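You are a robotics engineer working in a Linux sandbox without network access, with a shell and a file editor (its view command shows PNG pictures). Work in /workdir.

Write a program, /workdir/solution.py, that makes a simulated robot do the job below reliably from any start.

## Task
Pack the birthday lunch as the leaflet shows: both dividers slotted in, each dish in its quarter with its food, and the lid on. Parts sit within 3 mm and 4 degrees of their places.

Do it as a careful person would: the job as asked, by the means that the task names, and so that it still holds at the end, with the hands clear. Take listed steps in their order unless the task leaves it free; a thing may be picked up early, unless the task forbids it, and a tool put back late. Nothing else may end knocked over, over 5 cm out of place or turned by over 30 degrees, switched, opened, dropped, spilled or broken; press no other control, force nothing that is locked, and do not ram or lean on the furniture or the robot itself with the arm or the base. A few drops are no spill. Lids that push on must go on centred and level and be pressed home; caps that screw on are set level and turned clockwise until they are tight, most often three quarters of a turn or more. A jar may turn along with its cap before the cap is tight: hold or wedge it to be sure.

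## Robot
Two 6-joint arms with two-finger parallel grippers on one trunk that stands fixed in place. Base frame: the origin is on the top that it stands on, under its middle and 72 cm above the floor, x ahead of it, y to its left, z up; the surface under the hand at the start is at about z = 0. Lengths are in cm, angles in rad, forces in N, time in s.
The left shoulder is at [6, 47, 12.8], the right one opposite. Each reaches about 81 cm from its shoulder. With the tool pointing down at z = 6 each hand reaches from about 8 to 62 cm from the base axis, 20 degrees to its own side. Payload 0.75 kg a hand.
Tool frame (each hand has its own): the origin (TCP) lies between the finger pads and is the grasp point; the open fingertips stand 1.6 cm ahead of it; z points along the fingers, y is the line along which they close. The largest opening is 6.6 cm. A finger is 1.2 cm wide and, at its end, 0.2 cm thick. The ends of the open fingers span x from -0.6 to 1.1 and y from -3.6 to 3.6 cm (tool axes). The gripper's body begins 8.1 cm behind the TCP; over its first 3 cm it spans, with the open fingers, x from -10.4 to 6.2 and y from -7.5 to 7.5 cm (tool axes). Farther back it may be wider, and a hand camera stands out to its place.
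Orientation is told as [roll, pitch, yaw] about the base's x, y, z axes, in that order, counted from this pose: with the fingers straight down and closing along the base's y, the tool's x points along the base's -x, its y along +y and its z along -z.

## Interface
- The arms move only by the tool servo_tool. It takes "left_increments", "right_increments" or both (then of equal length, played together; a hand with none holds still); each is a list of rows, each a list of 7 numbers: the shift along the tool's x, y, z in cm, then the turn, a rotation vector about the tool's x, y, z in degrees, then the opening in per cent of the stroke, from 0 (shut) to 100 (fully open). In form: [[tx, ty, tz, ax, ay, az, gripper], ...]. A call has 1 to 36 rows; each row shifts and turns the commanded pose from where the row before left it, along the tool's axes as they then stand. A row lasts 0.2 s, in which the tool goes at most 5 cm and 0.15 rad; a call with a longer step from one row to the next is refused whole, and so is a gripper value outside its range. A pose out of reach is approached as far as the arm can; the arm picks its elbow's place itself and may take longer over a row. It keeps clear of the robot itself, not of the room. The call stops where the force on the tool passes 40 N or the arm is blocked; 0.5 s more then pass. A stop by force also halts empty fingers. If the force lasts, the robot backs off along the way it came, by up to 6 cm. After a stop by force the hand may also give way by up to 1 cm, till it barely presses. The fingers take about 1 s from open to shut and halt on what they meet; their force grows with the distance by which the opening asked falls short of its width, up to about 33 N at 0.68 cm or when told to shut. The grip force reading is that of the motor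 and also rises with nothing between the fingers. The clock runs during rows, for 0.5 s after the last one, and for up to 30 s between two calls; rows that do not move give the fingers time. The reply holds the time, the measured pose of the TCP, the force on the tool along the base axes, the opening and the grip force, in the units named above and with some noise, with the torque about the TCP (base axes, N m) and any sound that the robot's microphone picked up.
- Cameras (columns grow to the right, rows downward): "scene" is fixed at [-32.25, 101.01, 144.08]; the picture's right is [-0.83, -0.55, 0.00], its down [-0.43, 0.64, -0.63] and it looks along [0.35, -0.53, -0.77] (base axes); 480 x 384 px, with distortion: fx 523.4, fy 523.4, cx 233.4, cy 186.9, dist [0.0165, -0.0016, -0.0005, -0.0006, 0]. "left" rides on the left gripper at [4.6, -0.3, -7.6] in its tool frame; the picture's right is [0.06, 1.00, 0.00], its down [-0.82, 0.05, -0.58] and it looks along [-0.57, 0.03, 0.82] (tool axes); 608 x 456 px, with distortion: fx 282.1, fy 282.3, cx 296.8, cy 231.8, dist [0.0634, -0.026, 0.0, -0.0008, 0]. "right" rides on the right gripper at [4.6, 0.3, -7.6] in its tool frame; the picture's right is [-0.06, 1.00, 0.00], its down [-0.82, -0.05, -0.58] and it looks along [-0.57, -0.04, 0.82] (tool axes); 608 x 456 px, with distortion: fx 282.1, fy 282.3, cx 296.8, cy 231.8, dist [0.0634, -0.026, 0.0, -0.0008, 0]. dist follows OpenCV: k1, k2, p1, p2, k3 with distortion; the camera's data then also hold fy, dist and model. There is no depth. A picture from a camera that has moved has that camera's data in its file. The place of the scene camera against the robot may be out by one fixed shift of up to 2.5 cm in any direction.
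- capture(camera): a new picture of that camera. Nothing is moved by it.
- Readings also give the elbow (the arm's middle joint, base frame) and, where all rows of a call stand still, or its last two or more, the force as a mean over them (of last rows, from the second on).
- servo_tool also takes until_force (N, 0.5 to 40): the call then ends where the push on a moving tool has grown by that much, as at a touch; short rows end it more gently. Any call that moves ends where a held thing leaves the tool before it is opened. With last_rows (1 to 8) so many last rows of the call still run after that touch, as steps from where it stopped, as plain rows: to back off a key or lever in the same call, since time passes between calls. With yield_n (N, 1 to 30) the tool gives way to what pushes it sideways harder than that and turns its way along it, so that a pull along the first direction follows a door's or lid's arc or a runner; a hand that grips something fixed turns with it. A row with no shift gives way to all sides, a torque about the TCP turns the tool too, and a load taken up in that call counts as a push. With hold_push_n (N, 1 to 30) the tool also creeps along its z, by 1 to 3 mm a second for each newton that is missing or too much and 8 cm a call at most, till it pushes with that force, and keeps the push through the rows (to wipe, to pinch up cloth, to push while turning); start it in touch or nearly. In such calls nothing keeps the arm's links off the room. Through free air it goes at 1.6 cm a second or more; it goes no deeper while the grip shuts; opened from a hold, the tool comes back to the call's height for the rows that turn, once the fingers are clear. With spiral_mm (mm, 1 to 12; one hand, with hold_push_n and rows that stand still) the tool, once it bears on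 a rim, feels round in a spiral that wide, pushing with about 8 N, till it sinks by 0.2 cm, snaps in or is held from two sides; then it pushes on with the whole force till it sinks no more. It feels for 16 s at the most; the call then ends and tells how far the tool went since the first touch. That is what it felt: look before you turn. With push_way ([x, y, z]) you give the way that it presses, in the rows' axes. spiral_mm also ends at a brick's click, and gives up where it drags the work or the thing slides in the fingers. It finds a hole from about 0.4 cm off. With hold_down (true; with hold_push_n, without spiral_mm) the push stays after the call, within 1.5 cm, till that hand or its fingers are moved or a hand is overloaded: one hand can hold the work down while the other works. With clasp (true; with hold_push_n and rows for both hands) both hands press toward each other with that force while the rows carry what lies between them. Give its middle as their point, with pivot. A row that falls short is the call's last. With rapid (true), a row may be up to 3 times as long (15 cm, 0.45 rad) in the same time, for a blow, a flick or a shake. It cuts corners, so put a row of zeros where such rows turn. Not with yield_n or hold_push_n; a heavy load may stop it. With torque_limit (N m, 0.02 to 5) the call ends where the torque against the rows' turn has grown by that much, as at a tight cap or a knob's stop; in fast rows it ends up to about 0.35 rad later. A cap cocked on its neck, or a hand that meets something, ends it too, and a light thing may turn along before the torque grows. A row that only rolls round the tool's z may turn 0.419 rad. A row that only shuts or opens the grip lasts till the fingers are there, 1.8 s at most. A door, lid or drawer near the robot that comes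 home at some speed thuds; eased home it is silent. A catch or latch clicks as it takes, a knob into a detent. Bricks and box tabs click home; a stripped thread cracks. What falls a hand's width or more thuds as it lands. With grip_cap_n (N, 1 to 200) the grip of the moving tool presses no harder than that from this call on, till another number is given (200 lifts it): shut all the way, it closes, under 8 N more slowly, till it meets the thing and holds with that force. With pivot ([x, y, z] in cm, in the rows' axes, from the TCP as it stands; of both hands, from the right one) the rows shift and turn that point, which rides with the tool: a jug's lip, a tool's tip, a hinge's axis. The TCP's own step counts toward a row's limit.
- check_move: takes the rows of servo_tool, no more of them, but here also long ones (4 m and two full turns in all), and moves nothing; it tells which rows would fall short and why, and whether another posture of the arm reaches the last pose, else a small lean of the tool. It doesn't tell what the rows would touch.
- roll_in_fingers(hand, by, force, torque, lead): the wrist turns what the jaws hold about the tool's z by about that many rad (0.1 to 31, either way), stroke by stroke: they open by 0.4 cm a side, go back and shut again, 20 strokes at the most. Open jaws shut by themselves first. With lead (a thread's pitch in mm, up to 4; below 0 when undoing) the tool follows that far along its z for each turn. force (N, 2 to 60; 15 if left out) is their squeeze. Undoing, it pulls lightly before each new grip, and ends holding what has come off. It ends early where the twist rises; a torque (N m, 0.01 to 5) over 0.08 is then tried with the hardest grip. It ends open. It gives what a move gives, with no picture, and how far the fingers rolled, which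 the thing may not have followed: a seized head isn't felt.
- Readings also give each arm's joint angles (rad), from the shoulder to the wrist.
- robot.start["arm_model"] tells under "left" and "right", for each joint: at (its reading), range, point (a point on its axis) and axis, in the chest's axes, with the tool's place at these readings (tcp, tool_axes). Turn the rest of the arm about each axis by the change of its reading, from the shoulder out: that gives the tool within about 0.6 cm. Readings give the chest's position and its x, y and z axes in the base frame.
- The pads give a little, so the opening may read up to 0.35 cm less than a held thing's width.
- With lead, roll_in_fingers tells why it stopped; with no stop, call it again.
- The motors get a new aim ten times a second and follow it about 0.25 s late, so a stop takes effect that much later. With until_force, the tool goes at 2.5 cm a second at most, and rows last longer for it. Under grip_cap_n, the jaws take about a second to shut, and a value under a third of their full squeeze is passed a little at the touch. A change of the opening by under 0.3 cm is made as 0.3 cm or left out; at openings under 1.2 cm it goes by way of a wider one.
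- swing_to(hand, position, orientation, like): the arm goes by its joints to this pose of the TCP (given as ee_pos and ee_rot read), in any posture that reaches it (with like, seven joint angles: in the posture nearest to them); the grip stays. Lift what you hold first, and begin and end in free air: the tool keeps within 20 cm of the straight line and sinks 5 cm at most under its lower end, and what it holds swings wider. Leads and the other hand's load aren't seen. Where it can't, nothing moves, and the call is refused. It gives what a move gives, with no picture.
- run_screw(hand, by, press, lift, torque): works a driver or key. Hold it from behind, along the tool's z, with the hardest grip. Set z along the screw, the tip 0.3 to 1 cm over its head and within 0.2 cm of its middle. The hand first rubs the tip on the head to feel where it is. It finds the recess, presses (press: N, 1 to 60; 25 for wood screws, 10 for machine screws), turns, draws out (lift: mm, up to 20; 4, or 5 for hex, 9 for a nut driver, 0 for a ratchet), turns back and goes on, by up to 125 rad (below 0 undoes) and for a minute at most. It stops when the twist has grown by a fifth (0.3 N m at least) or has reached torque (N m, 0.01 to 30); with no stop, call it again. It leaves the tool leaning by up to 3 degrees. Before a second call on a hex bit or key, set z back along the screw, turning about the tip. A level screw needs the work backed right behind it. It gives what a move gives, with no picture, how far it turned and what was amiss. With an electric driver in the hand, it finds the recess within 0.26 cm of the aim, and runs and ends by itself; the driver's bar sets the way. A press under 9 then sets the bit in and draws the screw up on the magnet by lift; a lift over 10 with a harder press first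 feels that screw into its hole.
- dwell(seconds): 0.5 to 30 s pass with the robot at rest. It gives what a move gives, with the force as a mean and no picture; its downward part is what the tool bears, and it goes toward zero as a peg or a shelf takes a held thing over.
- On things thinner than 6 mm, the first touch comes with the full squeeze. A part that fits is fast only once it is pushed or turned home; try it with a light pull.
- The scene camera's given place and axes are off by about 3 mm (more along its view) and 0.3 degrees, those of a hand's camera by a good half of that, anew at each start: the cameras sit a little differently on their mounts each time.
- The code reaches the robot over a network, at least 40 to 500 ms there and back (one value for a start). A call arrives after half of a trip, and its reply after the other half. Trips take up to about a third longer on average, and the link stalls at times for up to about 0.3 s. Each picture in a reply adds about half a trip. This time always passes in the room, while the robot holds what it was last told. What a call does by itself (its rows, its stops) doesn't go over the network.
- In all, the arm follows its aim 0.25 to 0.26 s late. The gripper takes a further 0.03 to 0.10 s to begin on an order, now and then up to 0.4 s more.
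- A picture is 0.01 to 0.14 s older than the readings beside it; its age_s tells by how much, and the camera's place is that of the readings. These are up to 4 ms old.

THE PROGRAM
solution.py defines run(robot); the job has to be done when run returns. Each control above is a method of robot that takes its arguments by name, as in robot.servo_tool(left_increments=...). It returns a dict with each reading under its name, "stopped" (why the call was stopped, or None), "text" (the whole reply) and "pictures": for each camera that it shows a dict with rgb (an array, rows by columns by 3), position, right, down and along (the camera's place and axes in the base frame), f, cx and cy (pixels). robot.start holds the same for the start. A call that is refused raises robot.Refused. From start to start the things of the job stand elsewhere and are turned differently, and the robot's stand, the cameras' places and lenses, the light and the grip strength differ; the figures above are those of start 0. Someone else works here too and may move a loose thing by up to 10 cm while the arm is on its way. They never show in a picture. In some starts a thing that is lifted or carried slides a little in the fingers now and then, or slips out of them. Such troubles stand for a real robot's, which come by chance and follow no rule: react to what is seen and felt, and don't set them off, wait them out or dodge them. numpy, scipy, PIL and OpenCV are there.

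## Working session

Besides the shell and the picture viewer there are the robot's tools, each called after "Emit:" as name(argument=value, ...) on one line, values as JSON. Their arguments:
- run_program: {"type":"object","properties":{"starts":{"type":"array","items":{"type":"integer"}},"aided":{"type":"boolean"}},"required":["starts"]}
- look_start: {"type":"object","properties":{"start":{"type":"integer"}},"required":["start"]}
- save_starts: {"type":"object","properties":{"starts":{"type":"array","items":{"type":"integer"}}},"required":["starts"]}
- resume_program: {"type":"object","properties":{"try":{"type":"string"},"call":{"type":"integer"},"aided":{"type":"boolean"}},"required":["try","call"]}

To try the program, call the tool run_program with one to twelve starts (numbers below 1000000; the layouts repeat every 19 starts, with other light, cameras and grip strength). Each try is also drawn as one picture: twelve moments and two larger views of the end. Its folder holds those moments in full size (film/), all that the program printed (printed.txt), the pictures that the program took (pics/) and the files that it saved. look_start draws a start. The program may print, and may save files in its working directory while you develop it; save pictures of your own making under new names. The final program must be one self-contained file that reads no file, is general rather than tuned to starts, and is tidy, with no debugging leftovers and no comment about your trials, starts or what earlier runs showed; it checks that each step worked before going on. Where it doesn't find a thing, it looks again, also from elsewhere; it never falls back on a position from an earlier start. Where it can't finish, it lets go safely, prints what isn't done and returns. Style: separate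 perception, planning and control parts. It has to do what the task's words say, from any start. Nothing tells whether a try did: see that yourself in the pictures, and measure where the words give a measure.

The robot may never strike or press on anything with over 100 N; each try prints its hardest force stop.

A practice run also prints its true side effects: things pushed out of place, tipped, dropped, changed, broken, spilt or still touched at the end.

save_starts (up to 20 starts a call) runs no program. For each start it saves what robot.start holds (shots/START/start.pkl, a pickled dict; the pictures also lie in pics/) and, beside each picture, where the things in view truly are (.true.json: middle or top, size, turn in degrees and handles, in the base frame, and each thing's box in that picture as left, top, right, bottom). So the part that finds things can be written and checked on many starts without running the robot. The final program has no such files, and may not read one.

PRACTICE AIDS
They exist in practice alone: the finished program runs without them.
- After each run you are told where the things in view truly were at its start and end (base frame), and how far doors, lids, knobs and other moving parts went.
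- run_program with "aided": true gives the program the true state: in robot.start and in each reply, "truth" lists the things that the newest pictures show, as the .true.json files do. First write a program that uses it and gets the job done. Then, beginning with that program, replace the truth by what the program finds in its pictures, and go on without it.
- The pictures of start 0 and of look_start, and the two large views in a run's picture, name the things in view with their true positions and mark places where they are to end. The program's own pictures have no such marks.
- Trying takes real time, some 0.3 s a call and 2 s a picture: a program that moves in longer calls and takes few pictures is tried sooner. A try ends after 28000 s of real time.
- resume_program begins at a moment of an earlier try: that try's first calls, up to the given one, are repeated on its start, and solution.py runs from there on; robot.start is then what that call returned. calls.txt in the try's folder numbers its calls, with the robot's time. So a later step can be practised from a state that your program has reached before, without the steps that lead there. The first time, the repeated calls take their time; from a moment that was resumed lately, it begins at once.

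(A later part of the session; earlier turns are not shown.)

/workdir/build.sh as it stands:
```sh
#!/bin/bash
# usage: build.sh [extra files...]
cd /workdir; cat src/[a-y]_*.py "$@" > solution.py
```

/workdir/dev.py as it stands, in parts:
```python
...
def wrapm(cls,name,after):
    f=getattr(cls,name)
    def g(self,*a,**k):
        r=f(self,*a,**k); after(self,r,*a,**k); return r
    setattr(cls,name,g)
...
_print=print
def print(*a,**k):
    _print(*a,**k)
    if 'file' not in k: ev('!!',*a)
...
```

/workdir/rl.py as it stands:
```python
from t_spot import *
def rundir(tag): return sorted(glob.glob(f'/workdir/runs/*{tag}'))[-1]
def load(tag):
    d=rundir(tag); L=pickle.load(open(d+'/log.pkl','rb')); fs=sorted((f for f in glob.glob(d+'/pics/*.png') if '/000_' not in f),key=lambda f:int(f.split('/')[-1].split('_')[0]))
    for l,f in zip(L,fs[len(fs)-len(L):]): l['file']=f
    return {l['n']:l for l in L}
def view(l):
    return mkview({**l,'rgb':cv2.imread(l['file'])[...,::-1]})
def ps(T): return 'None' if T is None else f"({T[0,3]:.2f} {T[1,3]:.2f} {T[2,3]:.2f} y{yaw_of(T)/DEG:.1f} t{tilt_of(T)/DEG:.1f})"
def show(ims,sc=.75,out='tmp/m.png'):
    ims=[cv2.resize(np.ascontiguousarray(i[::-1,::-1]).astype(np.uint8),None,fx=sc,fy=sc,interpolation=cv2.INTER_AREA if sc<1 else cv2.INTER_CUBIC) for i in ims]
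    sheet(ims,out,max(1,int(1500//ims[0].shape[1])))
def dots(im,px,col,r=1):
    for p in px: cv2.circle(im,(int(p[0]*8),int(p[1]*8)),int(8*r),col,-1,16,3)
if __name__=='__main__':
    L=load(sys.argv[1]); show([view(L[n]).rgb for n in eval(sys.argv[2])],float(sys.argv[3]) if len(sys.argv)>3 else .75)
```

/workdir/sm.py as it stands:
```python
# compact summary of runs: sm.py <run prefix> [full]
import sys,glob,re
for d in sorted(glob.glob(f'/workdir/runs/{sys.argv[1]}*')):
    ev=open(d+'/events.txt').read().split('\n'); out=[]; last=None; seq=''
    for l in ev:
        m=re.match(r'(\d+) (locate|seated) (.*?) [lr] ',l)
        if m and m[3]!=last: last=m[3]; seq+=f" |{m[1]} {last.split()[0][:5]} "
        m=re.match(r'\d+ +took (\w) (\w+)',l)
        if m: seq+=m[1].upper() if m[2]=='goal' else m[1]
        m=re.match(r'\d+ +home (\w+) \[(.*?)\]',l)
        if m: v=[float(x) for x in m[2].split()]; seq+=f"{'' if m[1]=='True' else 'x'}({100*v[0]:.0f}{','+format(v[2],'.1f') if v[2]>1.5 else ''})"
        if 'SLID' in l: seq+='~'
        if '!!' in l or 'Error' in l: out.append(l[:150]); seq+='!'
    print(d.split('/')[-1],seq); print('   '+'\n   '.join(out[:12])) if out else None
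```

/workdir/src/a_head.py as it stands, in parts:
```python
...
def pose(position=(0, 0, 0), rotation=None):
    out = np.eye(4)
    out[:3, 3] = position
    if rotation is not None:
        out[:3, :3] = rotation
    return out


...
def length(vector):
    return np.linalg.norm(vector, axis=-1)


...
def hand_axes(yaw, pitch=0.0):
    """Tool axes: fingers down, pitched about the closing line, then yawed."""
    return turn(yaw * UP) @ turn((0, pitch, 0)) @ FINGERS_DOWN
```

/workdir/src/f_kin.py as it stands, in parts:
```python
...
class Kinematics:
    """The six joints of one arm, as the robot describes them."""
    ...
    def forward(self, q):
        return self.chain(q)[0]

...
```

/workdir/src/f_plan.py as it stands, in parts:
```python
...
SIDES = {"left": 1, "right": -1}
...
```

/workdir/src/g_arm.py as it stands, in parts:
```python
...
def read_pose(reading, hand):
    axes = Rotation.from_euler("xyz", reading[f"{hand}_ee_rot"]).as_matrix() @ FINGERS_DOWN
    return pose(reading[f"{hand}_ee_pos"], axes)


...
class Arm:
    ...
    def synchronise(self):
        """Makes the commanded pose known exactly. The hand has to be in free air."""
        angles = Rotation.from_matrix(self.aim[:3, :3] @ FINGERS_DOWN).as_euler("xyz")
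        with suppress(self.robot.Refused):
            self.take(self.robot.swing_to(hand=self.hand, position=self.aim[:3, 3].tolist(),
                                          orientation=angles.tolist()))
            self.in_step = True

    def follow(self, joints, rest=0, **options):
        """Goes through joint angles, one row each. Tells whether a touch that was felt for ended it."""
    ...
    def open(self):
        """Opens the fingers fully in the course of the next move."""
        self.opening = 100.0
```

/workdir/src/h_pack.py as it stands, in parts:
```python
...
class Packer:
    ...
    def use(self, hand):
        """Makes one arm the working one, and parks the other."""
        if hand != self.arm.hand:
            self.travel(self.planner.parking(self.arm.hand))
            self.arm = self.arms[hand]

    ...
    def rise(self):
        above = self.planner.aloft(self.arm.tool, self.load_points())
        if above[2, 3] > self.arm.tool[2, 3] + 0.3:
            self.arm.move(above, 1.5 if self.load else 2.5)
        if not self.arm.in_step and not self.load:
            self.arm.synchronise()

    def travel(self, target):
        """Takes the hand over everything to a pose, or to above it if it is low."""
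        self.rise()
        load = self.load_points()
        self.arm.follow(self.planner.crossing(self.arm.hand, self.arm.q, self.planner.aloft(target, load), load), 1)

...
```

```bash
cd /workdir && ./py sm.py 024 | cut -c1-420
```

```text
024_start38  |36 long R(22) |67 short R(20) |103 pink L(9) |135 white lR(8) |192 green Lx(19)R(6) |271 blue L~(14) |308 omele lR(8)L~x(17,2.4)R~(7) |442 salmo Lx(34)Lx(43)L(25) |549 rice L(6) |579 pumpk Lx(30)R(12) |646 pink (7) |650 white (7) |654 green (4) |658 blue (16) |662 omele (8)(6) |670 salmo (27) |674 rice (7) |678 pumpk (11) |683 lid R(10)
024_start39  |36 long R(1) |74 short R(14) |106 pink R(14) |133 white lR(2) |185 green lR~(6) |235 blue lR~(7) |302 omele R~x(19)Rx(20)R(8)l~Rx(25)Rx(20)R(22) |483 salmo lR~x(48)Rx(17)R(14) |587 rice L(12) |616 pumpk lRx(20)Rx(18)R(13) |715 pink (13) |719 white (10) |723 green (7) |727 blue (8) |731 omele (9)(23) |739 salmo (15) |743 rice (14) |747 pumpk (8) |751 lid R(13)
024_start40  |36 long R!R(27) |111 short !R(21) |149 pink L(5) |183 white lRx(19)R(3) |264 green L(10) |308 blue L(12) |341 omele lRx(23)Rx(22)R(10)L~x(34)Rx(24)Rx(14)R(16) |586 salmo L~x(72)L(9) |654 rice Lx(30)Lx(33,4.8)L(26) |739 pumpk lR(16) |790 pink (22) |794 white (6) |798 green (13) |802 blue (17) |806 omele (14)(14) |814 salmo (8) |818 rice (20) |822 pumpk (16) |827 lid R~!R(10)
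   56 !! long divider: the long divider did not go all the way down
   111 !! short divider: the short divider lies elsewhere than it was seen
   844 !! lid: the lid has slid in the fingers
024_start41  |34 long R(8) |69 short R(5) |108 pink L(3) |139 white Lx(19)R(9) |215 green Lx(20)Rx(16)R(16) |323 blue L(7) |356 omele L~x(24)R~(9)L~x(19)R(5) |502 salmo L~x(32)L(5) |559 rice L(9) |587 pumpk Lx(37)Rx(24,2.8)R(12) |713 pink (2) |717 white (11) |721 green (20) |725 blue (11) |730 omele (10)(6) |738 salmo x(16,1.6)L(8,1.6) |780 rice (10) |784 pumpk (4) |788 pink (3) |792 white (11) |796 green (21) |800 b
024_start42  |36 long R(3) |70 short R(5) |114 pink L(16) |167 white !!lR(6) |261 green Lx(69,1.5)R(9) |359 blue L~x(63)!x(91)!x(93)L~x(23)!x(82)!x(86)L~x(69)!x(100)!x(102)!!!!!!!!
   169 !! white dish: the white dish is no longer where it was
   176 !! white dish: the white dish lies elsewhere than it was seen
   430 !! blue dish: the fingers closed on 0.0 cm instead of the blue dish
   456 !! blue dish: the fingers closed on 0.0 cm instead of the blue dish
   535 !! blue dish: the fingers closed on 0.0 cm instead of the blue dish
   561 !! blue dish: the fingers closed on 0.0 cm instead of the blue dish
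   640 !! blue dish: the fingers closed on 0.0 cm instead of the blue dish
   666 !! blue dish: the fingers closed on 0.0 cm instead of the blue dish
   674 !! blue dish: the left arm did not follow its path
   674 !! blue dish: a pose is out of reach
   674 !! blue dish: a pose is out of reach
   674 !! blue dish: a pose is out of reach
024_start44  |34 long R!R(4) |104 short R(18) |139 pink R(11) |176 white lR(2) |247 green lR(7) |319 blue lR(3) |387 omele lR(7)lR(15) |516 salmo Lx(58,1.5)R(14) |601 rice Lx(58)Rx(26)R(16) |721 pumpk lRx(21,2.0)R(5) |809 pink (18) |813 white (13) |817 green (9) |821 blue (6) |825 omele (2)(11) |833 salmo (15) |837 rice (6) |841 pumpk (6,2.0) |845 lid Rx(9)Rx(16)rR(18)
   59 !! long divider: the long divider met nothing to bear on
024_start45  |36 long R(19) |73 short R(8) |120 pink Lx(24)Lx(26)L(16) |214 white lR(7) |268 green l~Rx(25)R~x(29)R(9) |379 blue Lx(19)R(6) |462 omele Rx(8)R(15)!!Lx(32)R(4) |630 salmo Lx(36)R(14) |713 rice Lx(34)R(14) |788 pumpk lR(7) |851 pink (11) |855 white (10) |859 green (12) |863 blue (25) |867 omele (12,1.8)(3) |875 salmo (26) |879 rice (10) |883 pumpk (11) |887 lid R(3)
   536 !! omelette: the omelette is no longer where it was
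   543 !! omelette: the omelette is not where it was seen
024_start46  |36 long L(18) |81 short L(12) |115 pink L(8) |143 white L(1) |171 green Lx(16)L(16) |228 blue L~~x(18)Lx(17)L(18) |311 omele L(7)L~(12) |410 salmo L(11) |445 rice Lx(17)L(8) |502 pumpk L(6) |538 pink (5) |542 white (5) |546 green (16) |550 blue (15) |554 omele (8)(10) |563 salmo (10) |567 rice (5) |571 pumpk (7) |576 lid R!R(7)
   613 !! lid: the lid did not go all the way down
024_start52  |36 long R(8) |69 short R(3) |107 pink L(11) |138 white L(7) |175 green Lx(24,3.1)Rx(17)R(13) |273 blue L(14) |306 omele lR(12)Lx(21)R(7) |417 salmo Lx(18)L(8) |475 rice L(9) |502 pumpk lRx(14)Rx(21)Rx(8)Rx(19)Rx(20)R(13) |686 pink (11) |690 white (15) |694 green (11) |698 blue (15) |702 omele (14)(7) |710 salmo (5) |714 rice (10) |718 pumpk (10) |723 lid R(13)
024_start53  |36 long R(16) |73 short R(6) |110 pink L(7) |144 white !!lR(7) |212 green L~(15,2.0) |255 blue Lx(18)L~(5) |316 omele lR~x(20)R~x(30,2.3)R~(25)L~x(23)R(3) |483 salmo L(6) |518 rice L(5) |546 pumpk L(16) |594 pink (12) |602 white (12) |607 green (4) |611 blue (3) |616 omele (18)(9) |627 salmo (4) |631 rice (7) |635 pumpk (17) |640 lid R(9)
   146 !! white dish: the white dish is no longer where it was
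   150 !! white dish: the white dish lies elsewhere than it was seen
024_start54  |36 long R(8) |68 short R(11) |103 pink Lx(25)Lx(17)L(5) |182 white lR(4) |232 green L(14) |260 blue L(14) |300 omele lR(5)Lx(19)R~(6) |415 salmo L(10) |445 rice L(14) |472 pumpk lRx(17)R(11) |559 pink (3) |563 white (5) |567 green (14) |571 blue (17) |575 omele (6)(7) |583 salmo (9) |587 rice (14) |591 pumpk (11) |596 lid R(6)
024_start55  |34 long R(6) |73 short R(10) |107 pink Lx(25)Lx(26)L(19) |185 white lR(3) |235 green lR(6) |291 blue Lx(22,2.4)R(6) |365 omele Rx(23)R~(11)L~x(34)R(8) |500 salmo L(12) |529 rice L(16) |561 pumpk lR(15) |620 pink (19) |624 white (10) |628 green (6) |632 blue (3) |636 omele (10)(5) |644 salmo (8) |648 rice (17) |652 pumpk (11) |656 lid R(5)
```

```bash
cd /workdir && grep -n "blue dish" runs/024_start42/events.txt | head -1; awk '/locate blue/{f=1} f' runs/024_start42/events.txt | cut -c1-170 | head -110
```

```text
81:359 locate blue dish l 0.86/0.78 (43.70 29.72 0.82 y77.2 t0.0) true(44.2 30.3 0.8 y-102.0 t0)
359 locate blue dish l 0.86/0.78 (43.70 29.72 0.82 y77.2 t0.0) true(44.2 30.3 0.8 y-102.0 t0)
361   confirm 0.95/0.86 [0.06 0.05 0.04 0.14]
370   confirm 0.92/0.57 [-0.    0.02  0.04  0.02]
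377   took l goal cost 1.2 pitch 7 w 0.22
378   inhand SLID [-0.12  0.16  0.39 -9.76  0.05 -1.02] true(43.7 30.4 5.5 y-103.0 t11) (43.07 29.90 6.21 y76.8 t11.4)
381   inhand firm [ 0.    0.    0.01 -0.23  0.05  0.03] true(34.5 3.1 9.7 y-94.0 t10) (33.58 2.70 10.45 y85.0 t10.5)
387   inhand firm [ 0.    0.    0.    0.03  0.03 -0.01] true(32.6 -1.1 1.2 y-94.0 t10) (31.67 -1.43 1.85 y84.9 t10.1)
387   rim False (26.57 -6.70 0.00 y-93.7 t0.0)
403   steady False 15 [ 0.26 -0.4   0.15 -0.52 -0.27 -0.02]
405   leads l [ -3 -20  20  -1 -14  -4] [  5 -20  20  -1  -9   5]
411 locate blue dish l 0.75/0.86 (31.91 -1.76 0.61 y86.4 t0.1) true(32.7 -1.4 0.6 y-93.0 t0)
411   home False [0.63 0.01 0.   0.06] (-5.27 5.03 0.61 y-180.0 t0.1)
414   confirm 0.84/0.87 [ 0.    0.02  0.02 -0.32]
423   confirm 0.85/0.49 [-0.   -0.02  0.01  0.14]
430 !! blue dish: the fingers closed on 0.0 cm instead of the blue dish
437 locate blue dish l 0.79/0.77 (32.05 -2.04 0.60 y86.5 t0.1) true(32.8 -1.7 0.6 y-93.0 t0)
437   home False [0.91 0.   0.15 0.05] (-5.03 5.16 0.60 y-179.8 t0.1)
440   confirm 0.76/0.86 [ 0.01  0.09 -0.02  0.12]
449   confirm 0.65/0.63 [ 0.05 -0.05 -0.01 -0.52]
456 !! blue dish: the fingers closed on 0.0 cm instead of the blue dish
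463 locate blue dish l 0.75/0.81 (32.12 -2.06 0.60 y86.6 t0.0) true(32.9 -1.8 0.6 y-93.0 t0)
463   home False [0.93 0.   0.23 0.01] (-5.04 5.23 0.60 y-179.8 t0.0)
466   confirm 0.72/0.81 [-0.01 -0.07  0.02 -0.54]
475   confirm 0.64/0.64 [ 0.05  0.07  0.01 -0.58]
482   took l goal cost 2.3 pitch 13 w 0.22
483   inhand SLID [-0.39  0.15  0.53 -8.66 -0.72 -2.51] true(33.5 -1.9 5.4 y-93.0 t9) (32.53 -2.33 5.97 y86.0 t8.8)
486   inhand firm [-0.01  0.01 -0.01 -0.49 -0.07 -0.14] true(36.7 2.8 9.3 y-95.0 t9) (35.74 2.33 9.88 y84.4 t9.3)
492   inhand firm [ 0.    0.01 -0.   -0.    0.03 -0.05] true(32.8 -1.4 1.3 y-95.0 t9) (31.87 -1.74 1.90 y84.6 t9.0)
492   rim False (26.64 -6.81 0.00 y-93.7 t0.0)
508   steady False 15 [ 0.06 -0.12 -0.05  0.09 -0.01 -0.34]
510   leads l [  2 -20  20   2 -11   0] [  4 -20  20   0 -10   4]
516 locate blue dish l 0.76/0.84 (31.91 -1.50 0.61 y85.0 t0.0) true(32.7 -1.2 0.6 y-95.0 t0)
516   home False [0.23 0.01 1.22 0.05] (-5.69 4.91 0.61 y178.8 t0.0)
519   confirm 0.88/0.86 [-0.03  0.    0.03 -0.41]
528   confirm 0.73/0.67 [ 0.04 -0.04  0.   -0.66]
535 !! blue dish: the fingers closed on 0.0 cm instead of the blue dish
542 locate blue dish l 0.72/0.77 (32.30 -2.03 0.61 y85.3 t0.1) true(33.1 -1.7 0.6 y-94.0 t0)
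542   home False [0.82 0.01 0.91 0.08] (-5.26 5.32 0.61 y179.1 t0.1)
545   confirm 0.81/0.86 [-0.02  0.01  0.02 -0.31]
554   confirm 0.90/0.65 [ 0.01 -0.02  0.04  0.09]
561 !! blue dish: the fingers closed on 0.0 cm instead of the blue dish
568 locate blue dish l 0.78/0.81 (32.38 -2.05 0.62 y85.6 t0.1) true(33.1 -1.7 0.6 y-94.0 t0)
568   home False [0.86 0.02 0.62 0.12] (-5.29 5.40 0.62 y179.4 t0.1)
571   confirm 0.82/0.84 [-0.01 -0.01  0.02 -0.21]
580   confirm 0.80/0.70 [-0.04  0.02  0.02 -0.18]
587   took l goal cost 2.2 pitch 13 w 0.22
588   inhand SLID [-0.2   0.16  0.33 -9.73  0.05 -2.11] true(33.7 -2.1 5.6 y-94.0 t9) (32.66 -2.45 6.24 y84.7 t9.5)
591   inhand firm [ 0.01 -0.    0.01 -0.22 -0.01  0.08] true(36.5 2.3 9.3 y-95.0 t10) (35.48 1.89 9.93 y84.1 t10.0)
597   inhand firm [ 0.01  0.    0.   -0.03  0.01 -0.04] true(32.7 -1.6 1.1 y-95.0 t10) (31.77 -2.01 1.68 y84.4 t10.1)
597   rim False (26.66 -6.99 0.00 y-93.8 t0.0)
613   steady False 15 [ 0.32 -0.48 -0.11 -0.4  -0.41 -0.19]
615   leads l [  0 -20  20   1 -16  -3] [  2 -20  20   3 -15   3]
621 locate blue dish l 0.79/0.84 (32.17 -2.04 0.62 y85.8 t0.1) true(32.9 -1.6 0.6 y-94.0 t0)
621   home False [0.69 0.02 0.32 0.08] (-5.31 5.18 0.62 y179.7 t0.1)
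624   confirm 0.83/0.85 [-0.   -0.01  0.02 -0.22]
633   confirm 0.78/0.68 [ 0.    0.    0.02 -0.19]
640 !! blue dish: the fingers closed on 0.0 cm instead of the blue dish
648 locate blue dish l 0.78/0.78 (32.36 -2.33 0.60 y86.0 t0.0) true(33.1 -2.0 0.6 y-93.0 t0)
648   home False [1.   0.   0.09 0.05] (-5.06 5.37 0.60 y179.9 t0.0)
650   confirm 0.86/0.67 [-0.01 -0.14 -0.02 -0.39]
659   confirm 0.87/0.50 [0.01 0.01 0.03 0.31]
666 !! blue dish: the fingers closed on 0.0 cm instead of the blue dish
672 locate blue dish l 0.81/0.80 (32.35 -2.34 0.60 y86.4 t0.0) true(33.1 -2.0 0.6 y-93.0 t0)
672   home False [1.02 0.   0.27 0.05] (-5.04 5.37 0.60 y-179.7 t0.0)
674 !! blue dish: the left arm did not follow its path
674 !! blue dish: a pose is out of reach
674 !! blue dish: a pose is out of reach
674 !! blue dish: a pose is out of reach
674 !! blue dish: a pose is out of reach
674 !! blue dish: a pose is out of reach
674 !! blue dish: a pose is out of reach
674 !! STOPPED the blue dish could not be put in its place
```

```bash
cd /workdir && awk '$1>=386 && $1<=431' runs/024_start42/texts.txt | cut -c1-330; awk '$1>=672' runs/024_start42/texts.txt | cut -c1-430
```

```text
386 servo_tool left t=558.9 pos=[30.02, -0.92, 4.21] F=[-0.8, 0.7, 0.3] w=0.22 ff=26.7 | left joints allow a turn about the tool's z of: [5.585, -0.524]
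387 capture left t=None pos=None F=None w=None ff=None | taken
388 servo_tool left t=561.3 pos=[30.0, -1.04, 2.53] F=[-0.2, -1.1, 6.2] w=0.43 ff=5.1 | left joints allow a turn about the tool's z of: [5.585, -0.524]
389 servo_tool left t=562.3 pos=[29.95, -0.89, 2.83] F=[-2.1, 3.3, 0.1] w=0.4 ff=3.9 | left joints allow a turn about the tool's z of: [5.585, -0.524]
390 servo_tool left t=563.2 pos=[30.01, -1.0, 2.52] F=[1.6, -3.3, 1.5] w=0.43 ff=5.1 | left joints allow a turn about the tool's z of: [5.585, -0.524]
391 servo_tool left t=564.2 pos=[30.01, -0.99, 2.51] F=[1.8, -3.1, 1.3] w=0.43 ff=4.5 | left joints allow a turn about the tool's z of: [5.585, -0.524]
392 servo_tool left t=565.2 pos=[29.98, -0.91, 2.51] F=[1.4, -3.1, -1.2] w=0.43 ff=4.7 | left joints allow a turn about the tool's z of: [5.585, -0.524]
393 servo_tool left t=566.2 pos=[29.97, -0.79, 2.51] F=[1.7, -1.7, -1.1] w=0.43 ff=5.2 | left joints allow a turn about the tool's z of: [5.585, -0.524]
394 servo_tool left t=567.2 pos=[29.95, -0.77, 2.53] F=[1.9, -1.2, -0.9] w=0.43 ff=5.1 | left joints allow a turn about the tool's z of: [5.585, -0.524]
395 servo_tool left t=568.2 pos=[29.97, -0.83, 2.76] F=[-1.5, 4.5, 0.5] w=0.4 ff=4.3 | left joints allow a turn about the tool's z of: [5.585, -0.524]
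396 servo_tool left t=569.2 pos=[30.03, -0.95, 2.93] F=[-2.2, 4.1, 0.1] w=0.36 ff=2.4 | left joints allow a turn about the tool's z of: [5.585, -0.524]
397 servo_tool left t=570.1 pos=[29.98, -1.11, 2.6] F=[0.9, -1.8, -1.1] w=0.4 ff=4.5 | left joints allow a turn about the tool's z of: [5.585, -0.524]
398 servo_tool left t=571.1 pos=[29.94, -0.94, 2.75] F=[-1.1, 3.0, -0.1] w=0.4 ff=3.4 | left joints allow a turn about the tool's z of: [5.585, -0.524]
399 servo_tool left t=572.1 pos=[29.93, -0.93, 2.79] F=[-1.4, 4.3, 0.1] w=0.36 ff=3.2 | left joints allow a turn about the tool's z of: [5.585, -0.524]
400 servo_tool left t=573.1 pos=[30.05, -1.07, 2.75] F=[1.1, -4.0, -0.4] w=0.4 ff=3.6 | left joints allow a turn about the tool's z of: [5.585, -0.524]
401 servo_tool left t=574.1 pos=[29.93, -0.94, 2.97] F=[-1.1, 3.2, 0.0] w=0.36 ff=2.4 | left joints allow a turn about the tool's z of: [5.585, -0.524]
402 servo_tool left t=575.1 pos=[30.06, -1.18, 2.83] F=[1.5, -3.3, -0.4] w=0.36 ff=3.1 | left joints allow a turn about the tool's z of: [5.585, -0.524]
403 servo_tool left t=576.0 pos=[30.04, -1.16, 2.78] F=[1.9, -4.5, -0.2] w=0.36 ff=3.0 | left joints allow a turn about the tool's z of: [5.585, -0.524]
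404 servo_tool left t=577.4 pos=[30.2, -1.49, 3.07] F=[-1.4, 3.8, -1.0] w=0.94 ff=0.1 | left joints allow a turn about the tool's z of: [5.585, -0.524]
405 servo_tool left t=578.6 pos=[30.3, -1.69, 7.85] F=[-0.7, -0.7, -1.8] w=0.94 ff=0.1 | left joints allow a turn about the tool's z of: [5.585, -0.524]
406 servo_tool left t=579.4 pos=[30.37, -1.83, 8.3] F=[-1.1, 1.0, -1.1] w=0.94 ff=0.1 | left joints allow a turn about the tool's z of: [5.585, -0.524]
407 servo_tool left t=587.5 pos=[28.6, -4.48, 9.53] F=[2.1, -5.1, -0.3] w=6.59 ff=0.1 | left joints allow a turn about the tool's z of: [1.047, -4.887]
408 servo_tool left t=588.7 pos=[28.58, -4.45, 9.51] F=[1.6, -5.2, 0.7] w=6.59 ff=0.1 | left joints allow a turn about the tool's z of: [0.873, -5.061]
409 capture left t=None pos=None F=None w=None ff=None | taken
410 servo_tool left t=590.0 pos=[33.28, 0.89, 9.22] F=[1.3, -3.7, -0.4] w=6.59 ff=0.0 | left joints allow a turn about the tool's z of: [0.698, -5.236]
411 capture left t=None pos=None F=None w=None ff=None | taken
412 servo_tool left t=599.3 pos=[30.49, -1.45, 7.92] F=[2.2, -4.8, -0.3] w=6.59 ff=0.1 | left joints allow a turn about the tool's z of: [5.236, -0.698]
413 servo_tool left t=600.5 pos=[30.43, -1.6, 7.9] F=[2.1, -4.0, -0.1] w=6.59 ff=0.0 | left joints allow a turn about the tool's z of: [5.585, -0.349]
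414 capture left t=None pos=None F=None w=None ff=None | taken
415 servo_tool left t=605.3 pos=[30.64, -2.14, 8.19] F=[-0.9, 0.6, 0.3] w=0.9 ff=0.0 | left joints allow a turn about the tool's z of: [5.585, -0.349]
416 servo_tool left t=606.3 pos=[30.12, -1.4, 8.11] F=[2.5, -4.9, -0.7] w=0.9 ff=0.0 | left joints allow a turn about the tool's z of: [5.585, -0.524]
417 servo_tool left t=607.2 pos=[30.37, -1.28, 4.42] F=[0.3, -0.1, 1.2] w=0.9 ff=0.0 | left joints allow a turn about the tool's z of: [5.585, -0.524]
418 servo_tool left t=608.2 pos=[30.33, -1.34, 4.33] F=[1.2, -2.7, -1.0] w=0.9 ff=0.1 | left joints allow a turn about the tool's z of: [5.585, -0.524]
419 servo_tool left t=609.2 pos=[30.19, -1.11, 4.33] F=[1.4, -1.7, -0.6] w=0.9 ff=0.1 | left joints allow a turn about the tool's z of: [5.585, -0.524]
420 servo_tool left t=610.2 pos=[30.32, -1.42, 4.35] F=[1.4, -1.7, -1.1] w=0.9 ff=0.1 | left joints allow a turn about the tool's z of: [5.585, -0.524]
421 servo_tool left t=611.2 pos=[30.2, -1.24, 4.37] F=[0.7, -2.6, -0.5] w=0.9 ff=0.1 | left joints allow a turn about the tool's z of: [5.585, -0.524]
422 servo_tool left t=612.2 pos=[30.35, -1.17, 4.62] F=[-0.6, 0.4, -1.1] w=0.9 ff=0.1 | left joints allow a turn about the tool's z of: [5.585, -0.524]
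423 capture left t=None pos=None F=None w=None ff=None | taken
424 servo_tool left t=613.5 pos=[30.5, -1.53, 3.87] F=[-0.8, 5.7, 16.5] w=0.94 ff=0.9 | left joints allow a turn about the tool's z of: [5.585, -0.524]
425 servo_tool left t=614.5 pos=[30.52, -1.57, 3.86] F=[-2.2, 7.9, 16.1] w=0.94 ff=1.6 | left joints allow a turn about the tool's z of: [5.585, -0.524]
426 servo_tool left t=615.5 pos=[30.53, -1.68, 3.88] F=[-0.3, 3.1, 10.6] w=0.9 ff=0.1 | left joints allow a turn about the tool's z of: [5.585, -0.524]
427 servo_tool left t=616.5 pos=[30.59, -1.77, 3.89] F=[-0.9, 6.9, 18.6] w=0.97 ff=2.5 | left joints allow a turn about the tool's z of: [5.585, -0.524]
428 servo_tool left t=617.4 pos=[30.38, -1.78, 3.87] F=[-1.0, 1.4, 13.5] w=0.9 ff=0.1 | left joints allow a turn about the tool's z of: [5.585, -0.524]
429 servo_tool left t=618.8 pos=[30.16, -2.05, 4.06] F=[-1.3, 4.3, -0.1] w=0.0 ff=20.3 | left joints allow a turn about the tool's z of: [5.585, -0.524]
430 servo_tool left t=620.2 pos=[30.18, -2.16, 4.09] F=[-1.7, 2.3, -0.4] w=1.01 ff=0.0 | left joints allow a turn about the tool's z of: [5.585, -0.524]
431 servo_tool left t=621.2 pos=[30.38, -2.45, 7.96] F=[0.3, -1.2, -2.5] w=1.01 ff=0.0 | left joints allow a turn about the tool's z of: [5.585, -0.349]
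672 capture left t=None pos=None F=None w=None ff=None | taken
673 servo_tool left t=990.9 pos=[32.17, -1.21, 7.97] F=[-0.5, 1.5, 0.5] w=6.59 ff=0.1 | left hand out of reach, approached as far as the arm can: row 17 (row 17: the arm is stretched; short by 0.3 cm and 0.122 rad) left joints allow a turn about the tool's z of: [2.618, -3.316]
674 servo_tool left t=992.3 pos=[32.14, -0.85, 7.24] F=[0.0, 0.9, -1.1] w=6.59 ff=0.1 | left joints allow a turn about the tool's z of: [0.0, 0.0]
```

```bash
cd /workdir && cat > tmp/t.py <<'EOF'
from rl import *
L=load('024_start42')
for n in (359,370,387,411,414,423,449,475,672): print(n,L[n]['q'],ps(L[n]['tool']))
st=pickle.load(open(sorted(glob.glob('shots/*/start.pkl'))[0],'rb')); print(st['arm_model']['left']['range'])
k=Kinematics(st['arm_model']['left'],np.array(st['chest position'])); print(k.upper_arm,k.forearm,k.wrist_back,k.at)
for n in (387,423,449,475,672):
    T=k.forward(L[n]['q']); w=lambda T:length(T[:3,3]-k.wrist_back*T[:3,2]-k.shoulder)
    print(n,'read stretch',w(T),'true stretch',w(L[n]['tool']))
EOF
./py tmp/t.py
```

```text
359 [0.45 0.47 1.38 0.04 1.46 0.41] (45.06 26.68 9.54 y179.6 t168.2)
370 [0.39 0.29 1.81 0.07 1.1  1.67] (41.36 30.67 5.26 y-102.2 t172.8)
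387 [1.08 0.69 1.16 0.07 1.24 2.52] (29.38 -0.84 4.63 y-94.6 t173.0)
411 [ 1.11  0.57  1.22 -0.21  1.21 -2.26] (32.57 1.08 9.39 y-14.8 t168.1)
414 [1.08 0.68 1.04 0.07 1.36 2.56] (29.72 -1.52 8.36 y-93.2 t172.9)
423 [1.08 0.7  1.11 0.07 1.27 2.54] (29.68 -1.13 5.03 y-93.4 t173.2)
449 [1.08 0.71 1.1  0.07 1.26 2.55] (29.70 -1.69 4.82 y-93.0 t172.7)
475 [1.06 0.65 1.22 0.14 1.13 2.49] (29.71 -1.48 4.86 y-93.0 t167.7)
672 [ 1.16  0.53  1.31 -0.33  1.08 -2.16] (32.02 0.29 9.00 y-15.1 t161.0)
[[-3.05433, 3.05433], [-1.81514, 1.22173], [0.0, 0.0], [0.03491, 3.10669], [-3.05433, 3.05433], [-1.8326, 2.19911], [-3.05433, 3.05433]]
30.586720974959047 30.003074842422404 19.972566184644368 [ 0.87  0.1   1.32 -0.    1.74  0.87]
387 read stretch 53.73822729583014 true stretch 53.62761072302155
423 read stretch 54.31684180506372 true stretch 54.2042570409465
449 read stretch 54.44763823751462 true stretch 54.33980811269529
475 read stretch 52.77878314958269 true stretch 52.64317207181575
672 read stretch 51.386327342479504 true stretch 51.342633629299016
```

```bash
cd /workdir && grep "leads" runs/024_start42/events.txt; grep -v "joints allow a turn about the tool's z of: \[[-0-9., ]*\]$\|| taken" runs/024_start42/texts.txt | cut -c1-300 | head; grep -n "reach\|short" runs/024_start42/texts.txt | cut -c1-330|head; grep swing runs/024_start42/texts.txt | cut -c1-200; grep -c "out of reach" runs/024_*/texts.txt runs/023_*/texts.txt; head -3 runs/024_start42/calls.txt | cut -c1-400
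```

```text
62   leads r [-4 -8 -3  2 -1 -4] [  1 -11  -6   0  -9  -4]
105   leads r [-1 -7 -8 -1 -1 -2] [ 4 -9 -8  0 -6  1]
159   leads l [  2 -20  14  -1 -11   3] [  5 -20  20  -1 -14   2]
212   leads l [-10 -20  17  -2 -12  -6] [  6 -20  20  -2 -15   5]
252   leads r [ -3  -9 -11   3   2   2] [ -1 -10  -8   1   6   0]
309   leads l [ -1 -20  20   2 -20   0] [  0 -20  20  -3 -20   1]
350   leads r [ -1 -14  -9  -1  -1   0] [  2 -17  -1   0   1   1]
405   leads l [ -3 -20  20  -1 -14  -4] [  5 -20  20  -1  -9   5]
510   leads l [  2 -20  20   2 -11   0] [  4 -20  20   0 -10   4]
615   leads l [  0 -20  20   1 -16  -3] [  2 -20  20   3 -15   3]
1 swing_to right t=0.9 pos=[33.44, -11.04, 21.82] F=[-0.5, -0.4, 0.5] w=6.59 ff=0.2 | 
3 swing_to left t=4.1 pos=[37.2, 18.78, 21.9] F=[0.3, -0.5, 1.0] w=6.59 ff=0.0 | 
59 servo_tool right t=117.3 pos=[26.62, -6.41, 3.35] F=[-0.2, 1.9, -0.7] w=0.4 ff=27.2 | right joints allow a turn about the tool's z of: [3.491, -2.618] stopped in row 11 (right hand): the force on the tool changed by as much as was asked; the commanded pose now lies on the row's line, as far along
62 swing_to right t=120.7 pos=[26.7, -6.06, 9.4] F=[0.8, 3.0, 0.0] w=2.09 ff=0.0 | 
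102 servo_tool right t=178.8 pos=[29.18, -5.3, 3.19] F=[-0.9, -1.3, 0.7] w=0.4 ff=26.2 | right joints allow a turn about the tool's z of: [1.92, -4.014] stopped in row 12 (right hand): the force on the tool changed by as much as was asked; the commanded pose now lies on the row's line, as far along 
105 swing_to right t=182.2 pos=[29.22, -4.8, 10.12] F=[-0.2, 0.2, 1.0] w=2.09 ff=0.0 | 
673:673 servo_tool left t=990.9 pos=[32.17, -1.21, 7.97] F=[-0.5, 1.5, 0.5] w=6.59 ff=0.1 | left hand out of reach, approached as far as the arm can: row 17 (row 17: the arm is stretched; short by 0.3 cm and 0.122 rad) left joints allow a turn about the tool's z of: [2.618, -3.316]
1 swing_to right t=0.9 pos=[33.44, -11.04, 21.82] F=[-0.5, -0.4, 0.5] w=6.59 ff=0.2 | 
3 swing_to left t=4.1 pos=[37.2, 18.78, 21.9] F=[0.3, -0.5, 1.0] w=6.59 ff=0.0 | 
62 swing_to right t=120.7 pos=[26.7, -6.06, 9.4] F=[0.8, 3.0, 0.0] w=2.09 ff=0.0 | 
105 swing_to right t=182.2 pos=[29.22, -4.8, 10.12] F=[-0.2, 0.2, 1.0] w=2.09 ff=0.0 | 
runs/024_start38/texts.txt:0
runs/024_start39/texts.txt:0
runs/024_start40/texts.txt:0
runs/024_start41/texts.txt:0
runs/024_start42/texts.txt:1
runs/024_start44/texts.txt:0
runs/024_start45/texts.txt:0
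runs/024_start46/texts.txt:0
runs/024_start52/texts.txt:0
runs/024_start53/texts.txt:0
runs/024_start54/texts.txt:0
runs/024_start55/texts.txt:0
runs/023_start10/texts.txt:0
runs/023_start11/texts.txt:0
runs/023_start12/texts.txt:0
runs/023_start13/texts.txt:0
runs/023_start5/texts.txt:0
runs/023_start9/texts.txt:0
1 0.9 s swing_to
2 3.3 s servo_tool
3 4.1 s swing_to
```

```bash
cd /workdir && for d in runs/024_*; do echo $d; for h in l r; do grep "leads $h" $d/events.txt | sed 's/.*leads . //' | tr -d '[]' | awk -v h=$h '{s=s" "$2"/"$8","$3"/"$9} END{print h,substr(s,1,230)}'; done; done
```

```text
runs/024_start38
l  -16/-16,-3/-3 -20/-20,-2/3 -19/-19,5/7 -17/-20,-2/6 -19/-18,-4/0 -20/-19,-1/1 -19/-18,0/-3 -20/-20,2/3 -16/-18,-5/1 -19/-18,-6/-2 -14/-15,-9/-2
r  -9/-9,-12/-3 -13/-13,-3/0 -8/-10,-7/-8 -13/-11,-11/-4 -13/-13,-8/-2 -11/-13,-10/-4 -16/-12,-7/-4 -14/-11,-4/-6
runs/024_start39
l  -14/-13,-2/-5 -13/-14,-6/-5 -13/-12,-6/-8 -13/-13,-10/-4 -15/-12,-4/-6 -14/-15,-1/0 -15/-15,-3/1
r  -8/-11,-6/-4 -8/-8,-4/-4 -10/-11,-9/-7 -14/-10,-7/-6 -11/-15,-11/-3 -13/-13,-10/-5 -16/-13,-11/-5 -17/-14,-9/-6 -18/-17,-8/-3 -18/-16,-9/0 -15/-14,-8/-3 -16/-13,-6/-4 -16/-17,-5/0 -15/-15,-5/2 -17/-17,-5/3 -14/-15,-7/-1 -19/-18,-
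runs/024_start40
l  -15/-16,-1/4 -13/-17,0/3 -15/-19,2/10 -14/-16,1/1 -17/-16,1/3 -17/-18,4/3 -19/-15,8/8 -18/-18,7/3 -18/-18,0/3 -16/-19,2/8 -17/-19,3/6 -16/-13,5/0
r  -6/-1,-3/6 -7/-10,-6/-8 -5/-9,-6/-7 -9/-11,-10/-7 -9/-10,-12/-9 -9/-8,-11/-7 -6/-5,-14/-8 -5/-5,-12/-13 -9/-8,-11/-7 -5/-6,-13/-10 -4/-5,-15/-11 -5/-6,-11/-10 -7/-7,-11/-8 -15/-12,-8/-4
runs/024_start41
l  -14/-16,-7/-4 -14/-20,-9/4 -20/-20,-10/4 -14/-17,-4/-8 -14/-16,-15/-7 -12/-18,-14/-4 -12/-12,-12/-15 -11/-15,-20/-8 -10/-12,-17/-14 -8/-10,-18/-11 -7/-7,-19/-20
r  -4/-10,-5/-7 -12/-14,-1/1 -12/-10,-10/-4 -17/-14,-7/-2 -16/-13,-4/-2 -13/-8,-11/-2 -17/-16,-2/3 -13/-12,-6/-5 -12/-13,-8/-6 -15/-13,-13/-7
runs/024_start42
l  -20/-20,14/20 -20/-20,17/20 -20/-20,20/20 -20/-20,20/20 -20/-20,20/20 -20/-20,20/20
r  -8/-11,-3/-6 -7/-9,-8/-8 -9/-10,-11/-8 -14/-17,-9/-1
runs/024_start44
l  -20/-20,8/14 -20/-20,9/19 -20/-20,4/20 -20/-20,17/20 -20/-20,16/20 -20/-19,17/20 -20/-20,20/20 -20/-20,15/20
r  -8/-13,0/-4 -8/-11,-4/-6 -5/-8,-6/-9 -12/-10,-9/-6 -16/-12,-8/-4 -10/-11,-12/-6 -15/-14,-6/-6 -20/-11,-1/-7 -8/-15,-7/-6 -11/-14,-11/-4 -10/-16,-8/0 -15/-13,-7/-5 -14/-15,-3/2 -12/-13,-5/-5 -8/-10,-3/-3 -14/-7,-7/-4 -12/-10,-2/-6
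runs/024_start45
l  -20/-20,11/20 -20/-20,18/20 -20/-20,10/20 -20/-20,8/11 -20/-20,11/20 -20/-20,14/19 -20/-20,20/19 -20/-20,15/20 -20/-20,17/20 -20/-20,16/19
r  -9/-11,-1/-2 -13/-13,-2/-2 -9/-12,-9/-6 -14/-9,-9/-5 -12/-11,-6/-4 -12/-12,-8/-3 -14/-14,-4/-6 -11/-12,-8/-6 -8/-9,-8/-6 -13/-13,-5/-5 -13/-15,-2/-8 -9/-11,-12/-8 -13/-13,-9/-6 -19/-10,-8/-4
runs/024_start46
l  -9/-13,-9/-8 -7/-11,-3/-4 -10/-4,-6/-9 -9/-11,-7/-6 -12/-10,-9/-7 -10/-11,-6/-4 -9/-9,-9/-6 -12/-11,-9/-5 -14/-13,-6/-4 -11/-13,-6/-3 -7/-6,-8/-5 5/-8,-6/-8 -1/-7,-8/-3 -7/-10,-1/-4 -6/-10,-12/-4
r  -13/-16,-4/10 -18/-12,-6/0
runs/024_start52
l  -19/-19,7/10 -20/-20,13/16 -19/-20,6/9 -20/-20,11/12 -20/-19,9/11 -20/-20,8/11 -19/-20,7/11 -19/-20,8/12 -19/-19,4/8 -19/-18,6/5
r  -7/-11,-4/-4 -5/-8,-9/-7 -11/-12,-12/-5 -13/-12,-9/-6 -10/-10,-11/-10 -9/-11,-14/-8 -9/-10,-15/-10 -7/-9,-16/-12 -5/-6,-16/-15 -6/-5,-18/-14 -8/-8,-16/-11 -6/-6,-18/-14 -3/-4,-19/-14
runs/024_start53
l  -9/-12,-12/-3 -12/-8,-9/-9 -15/-12,-10/-6 -12/-12,-14/-4 -14/-12,-6/-7 -15/-13,-5/-2 -16/-14,-5/-1 -12/-15,-10/-1 -16/-17,-4/1 -10/6,-10/5
r  -6/-14,-6/-5 -8/-11,-3/-5 -10/-11,-9/-5 -11/-11,-9/-6 -15/-10,-9/-5 -11/-14,-11/-3 -13/-14,-10/-4 -19/-17,-11/-5
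runs/024_start54
l  -10/-12,-11/-3 -10/-13,-11/-5 -11/-13,-10/-7 -10/-11,-11/-10 -9/-11,-18/-11 -9/-13,-12/-7 -13/-14,-8/-5 -8/-12,-7/-5 -4/-10,-10/-8 -8/-10,-14/-9 -6/-11,-10/-6
r  -8/-10,-3/-8 -10/-11,-6/-7 -11/-13,-10/-5 -11/-9,-9/-11 -11/-11,-10/-6 -12/-12,-8/-7 -10/-10,-11/-8 -14/-12,-9/-8
runs/024_start55
l  -9/-9,-7/-11 -10/-9,-11/-8 -6/-8,-18/-11 -5/-5,-14/-15 -6/-6,-16/-14 -8/-5,-13/-18 -2/1,-17/-18 -4/-5,-17/-10 -2/-5,-15/-14 -6/-1,-12/-12
r  -9/-11,-6/-4 -7/-8,-5/-6 -10/-14,-8/-1 -10/-9,-11/-5 -12/-13,-12/-1 -14/-9,-8/-5 -14/-11,-6/-2 -10/-9,-8/-4 -12/-11,-6/-1 -7/-4,-7/-3
```

```bash
cd /workdir && cat > x4.py <<'EOF'
SENDS=[]
wrapm(Arm,'send',lambda s,r,*a,**k:SENDS.append((s.hand,'send',s.aim.copy(),s.q.copy(),s.lead.copy(),read_pose(s.reading,s.hand))))
wrapm(Arm,'synchronise',lambda s,r,*a,**k:SENDS.append((s.hand,'sync',s.aim.copy(),s.q.copy(),s.lead.copy(),read_pose(s.reading,s.hand))) or _print(s.reading['text'][-300:]) if s.hand=='left' else None)
def main(pk):
    rng=np.random.default_rng(0)
    for hand,side in SIDES.items():
        pk.use(hand); arm=pk.arm
        SENDS.append((hand,'start',arm.aim.copy(),arm.q.copy(),arm.lead.copy(),read_pose(PX.start,hand)))
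        pk.rise()
        for rep in range(2):
            for x,y in ((30,20),(40,35),(25,40),(15,15),(30,0),(22,5),(42,20),(30,55)):
                T=pose((x,y*side,12),hand_axes(rng.uniform(-1,1)))
                pk.travel(T)
                q=arm.q.copy()
                for sg in (1,-1):
                    arm.follow(np.array([q-sg*0.05,q-sg*0.05,q-sg*0.025,q]),1)
                    SENDS.append((hand,sg,arm.aim.copy(),arm.q.copy(),arm.lead.copy(),read_pose(arm.reading,hand)))
            if rep==0: arm.synchronise()
    pickle.dump((PX.start['arm_model'],PX.start['chest position'],SENDS),open('sends.pkl','wb'))
EOF
./build.sh dev.py x4.py && ./py -c "import solution" && rm -f events.txt
```

```text
(no output)
```

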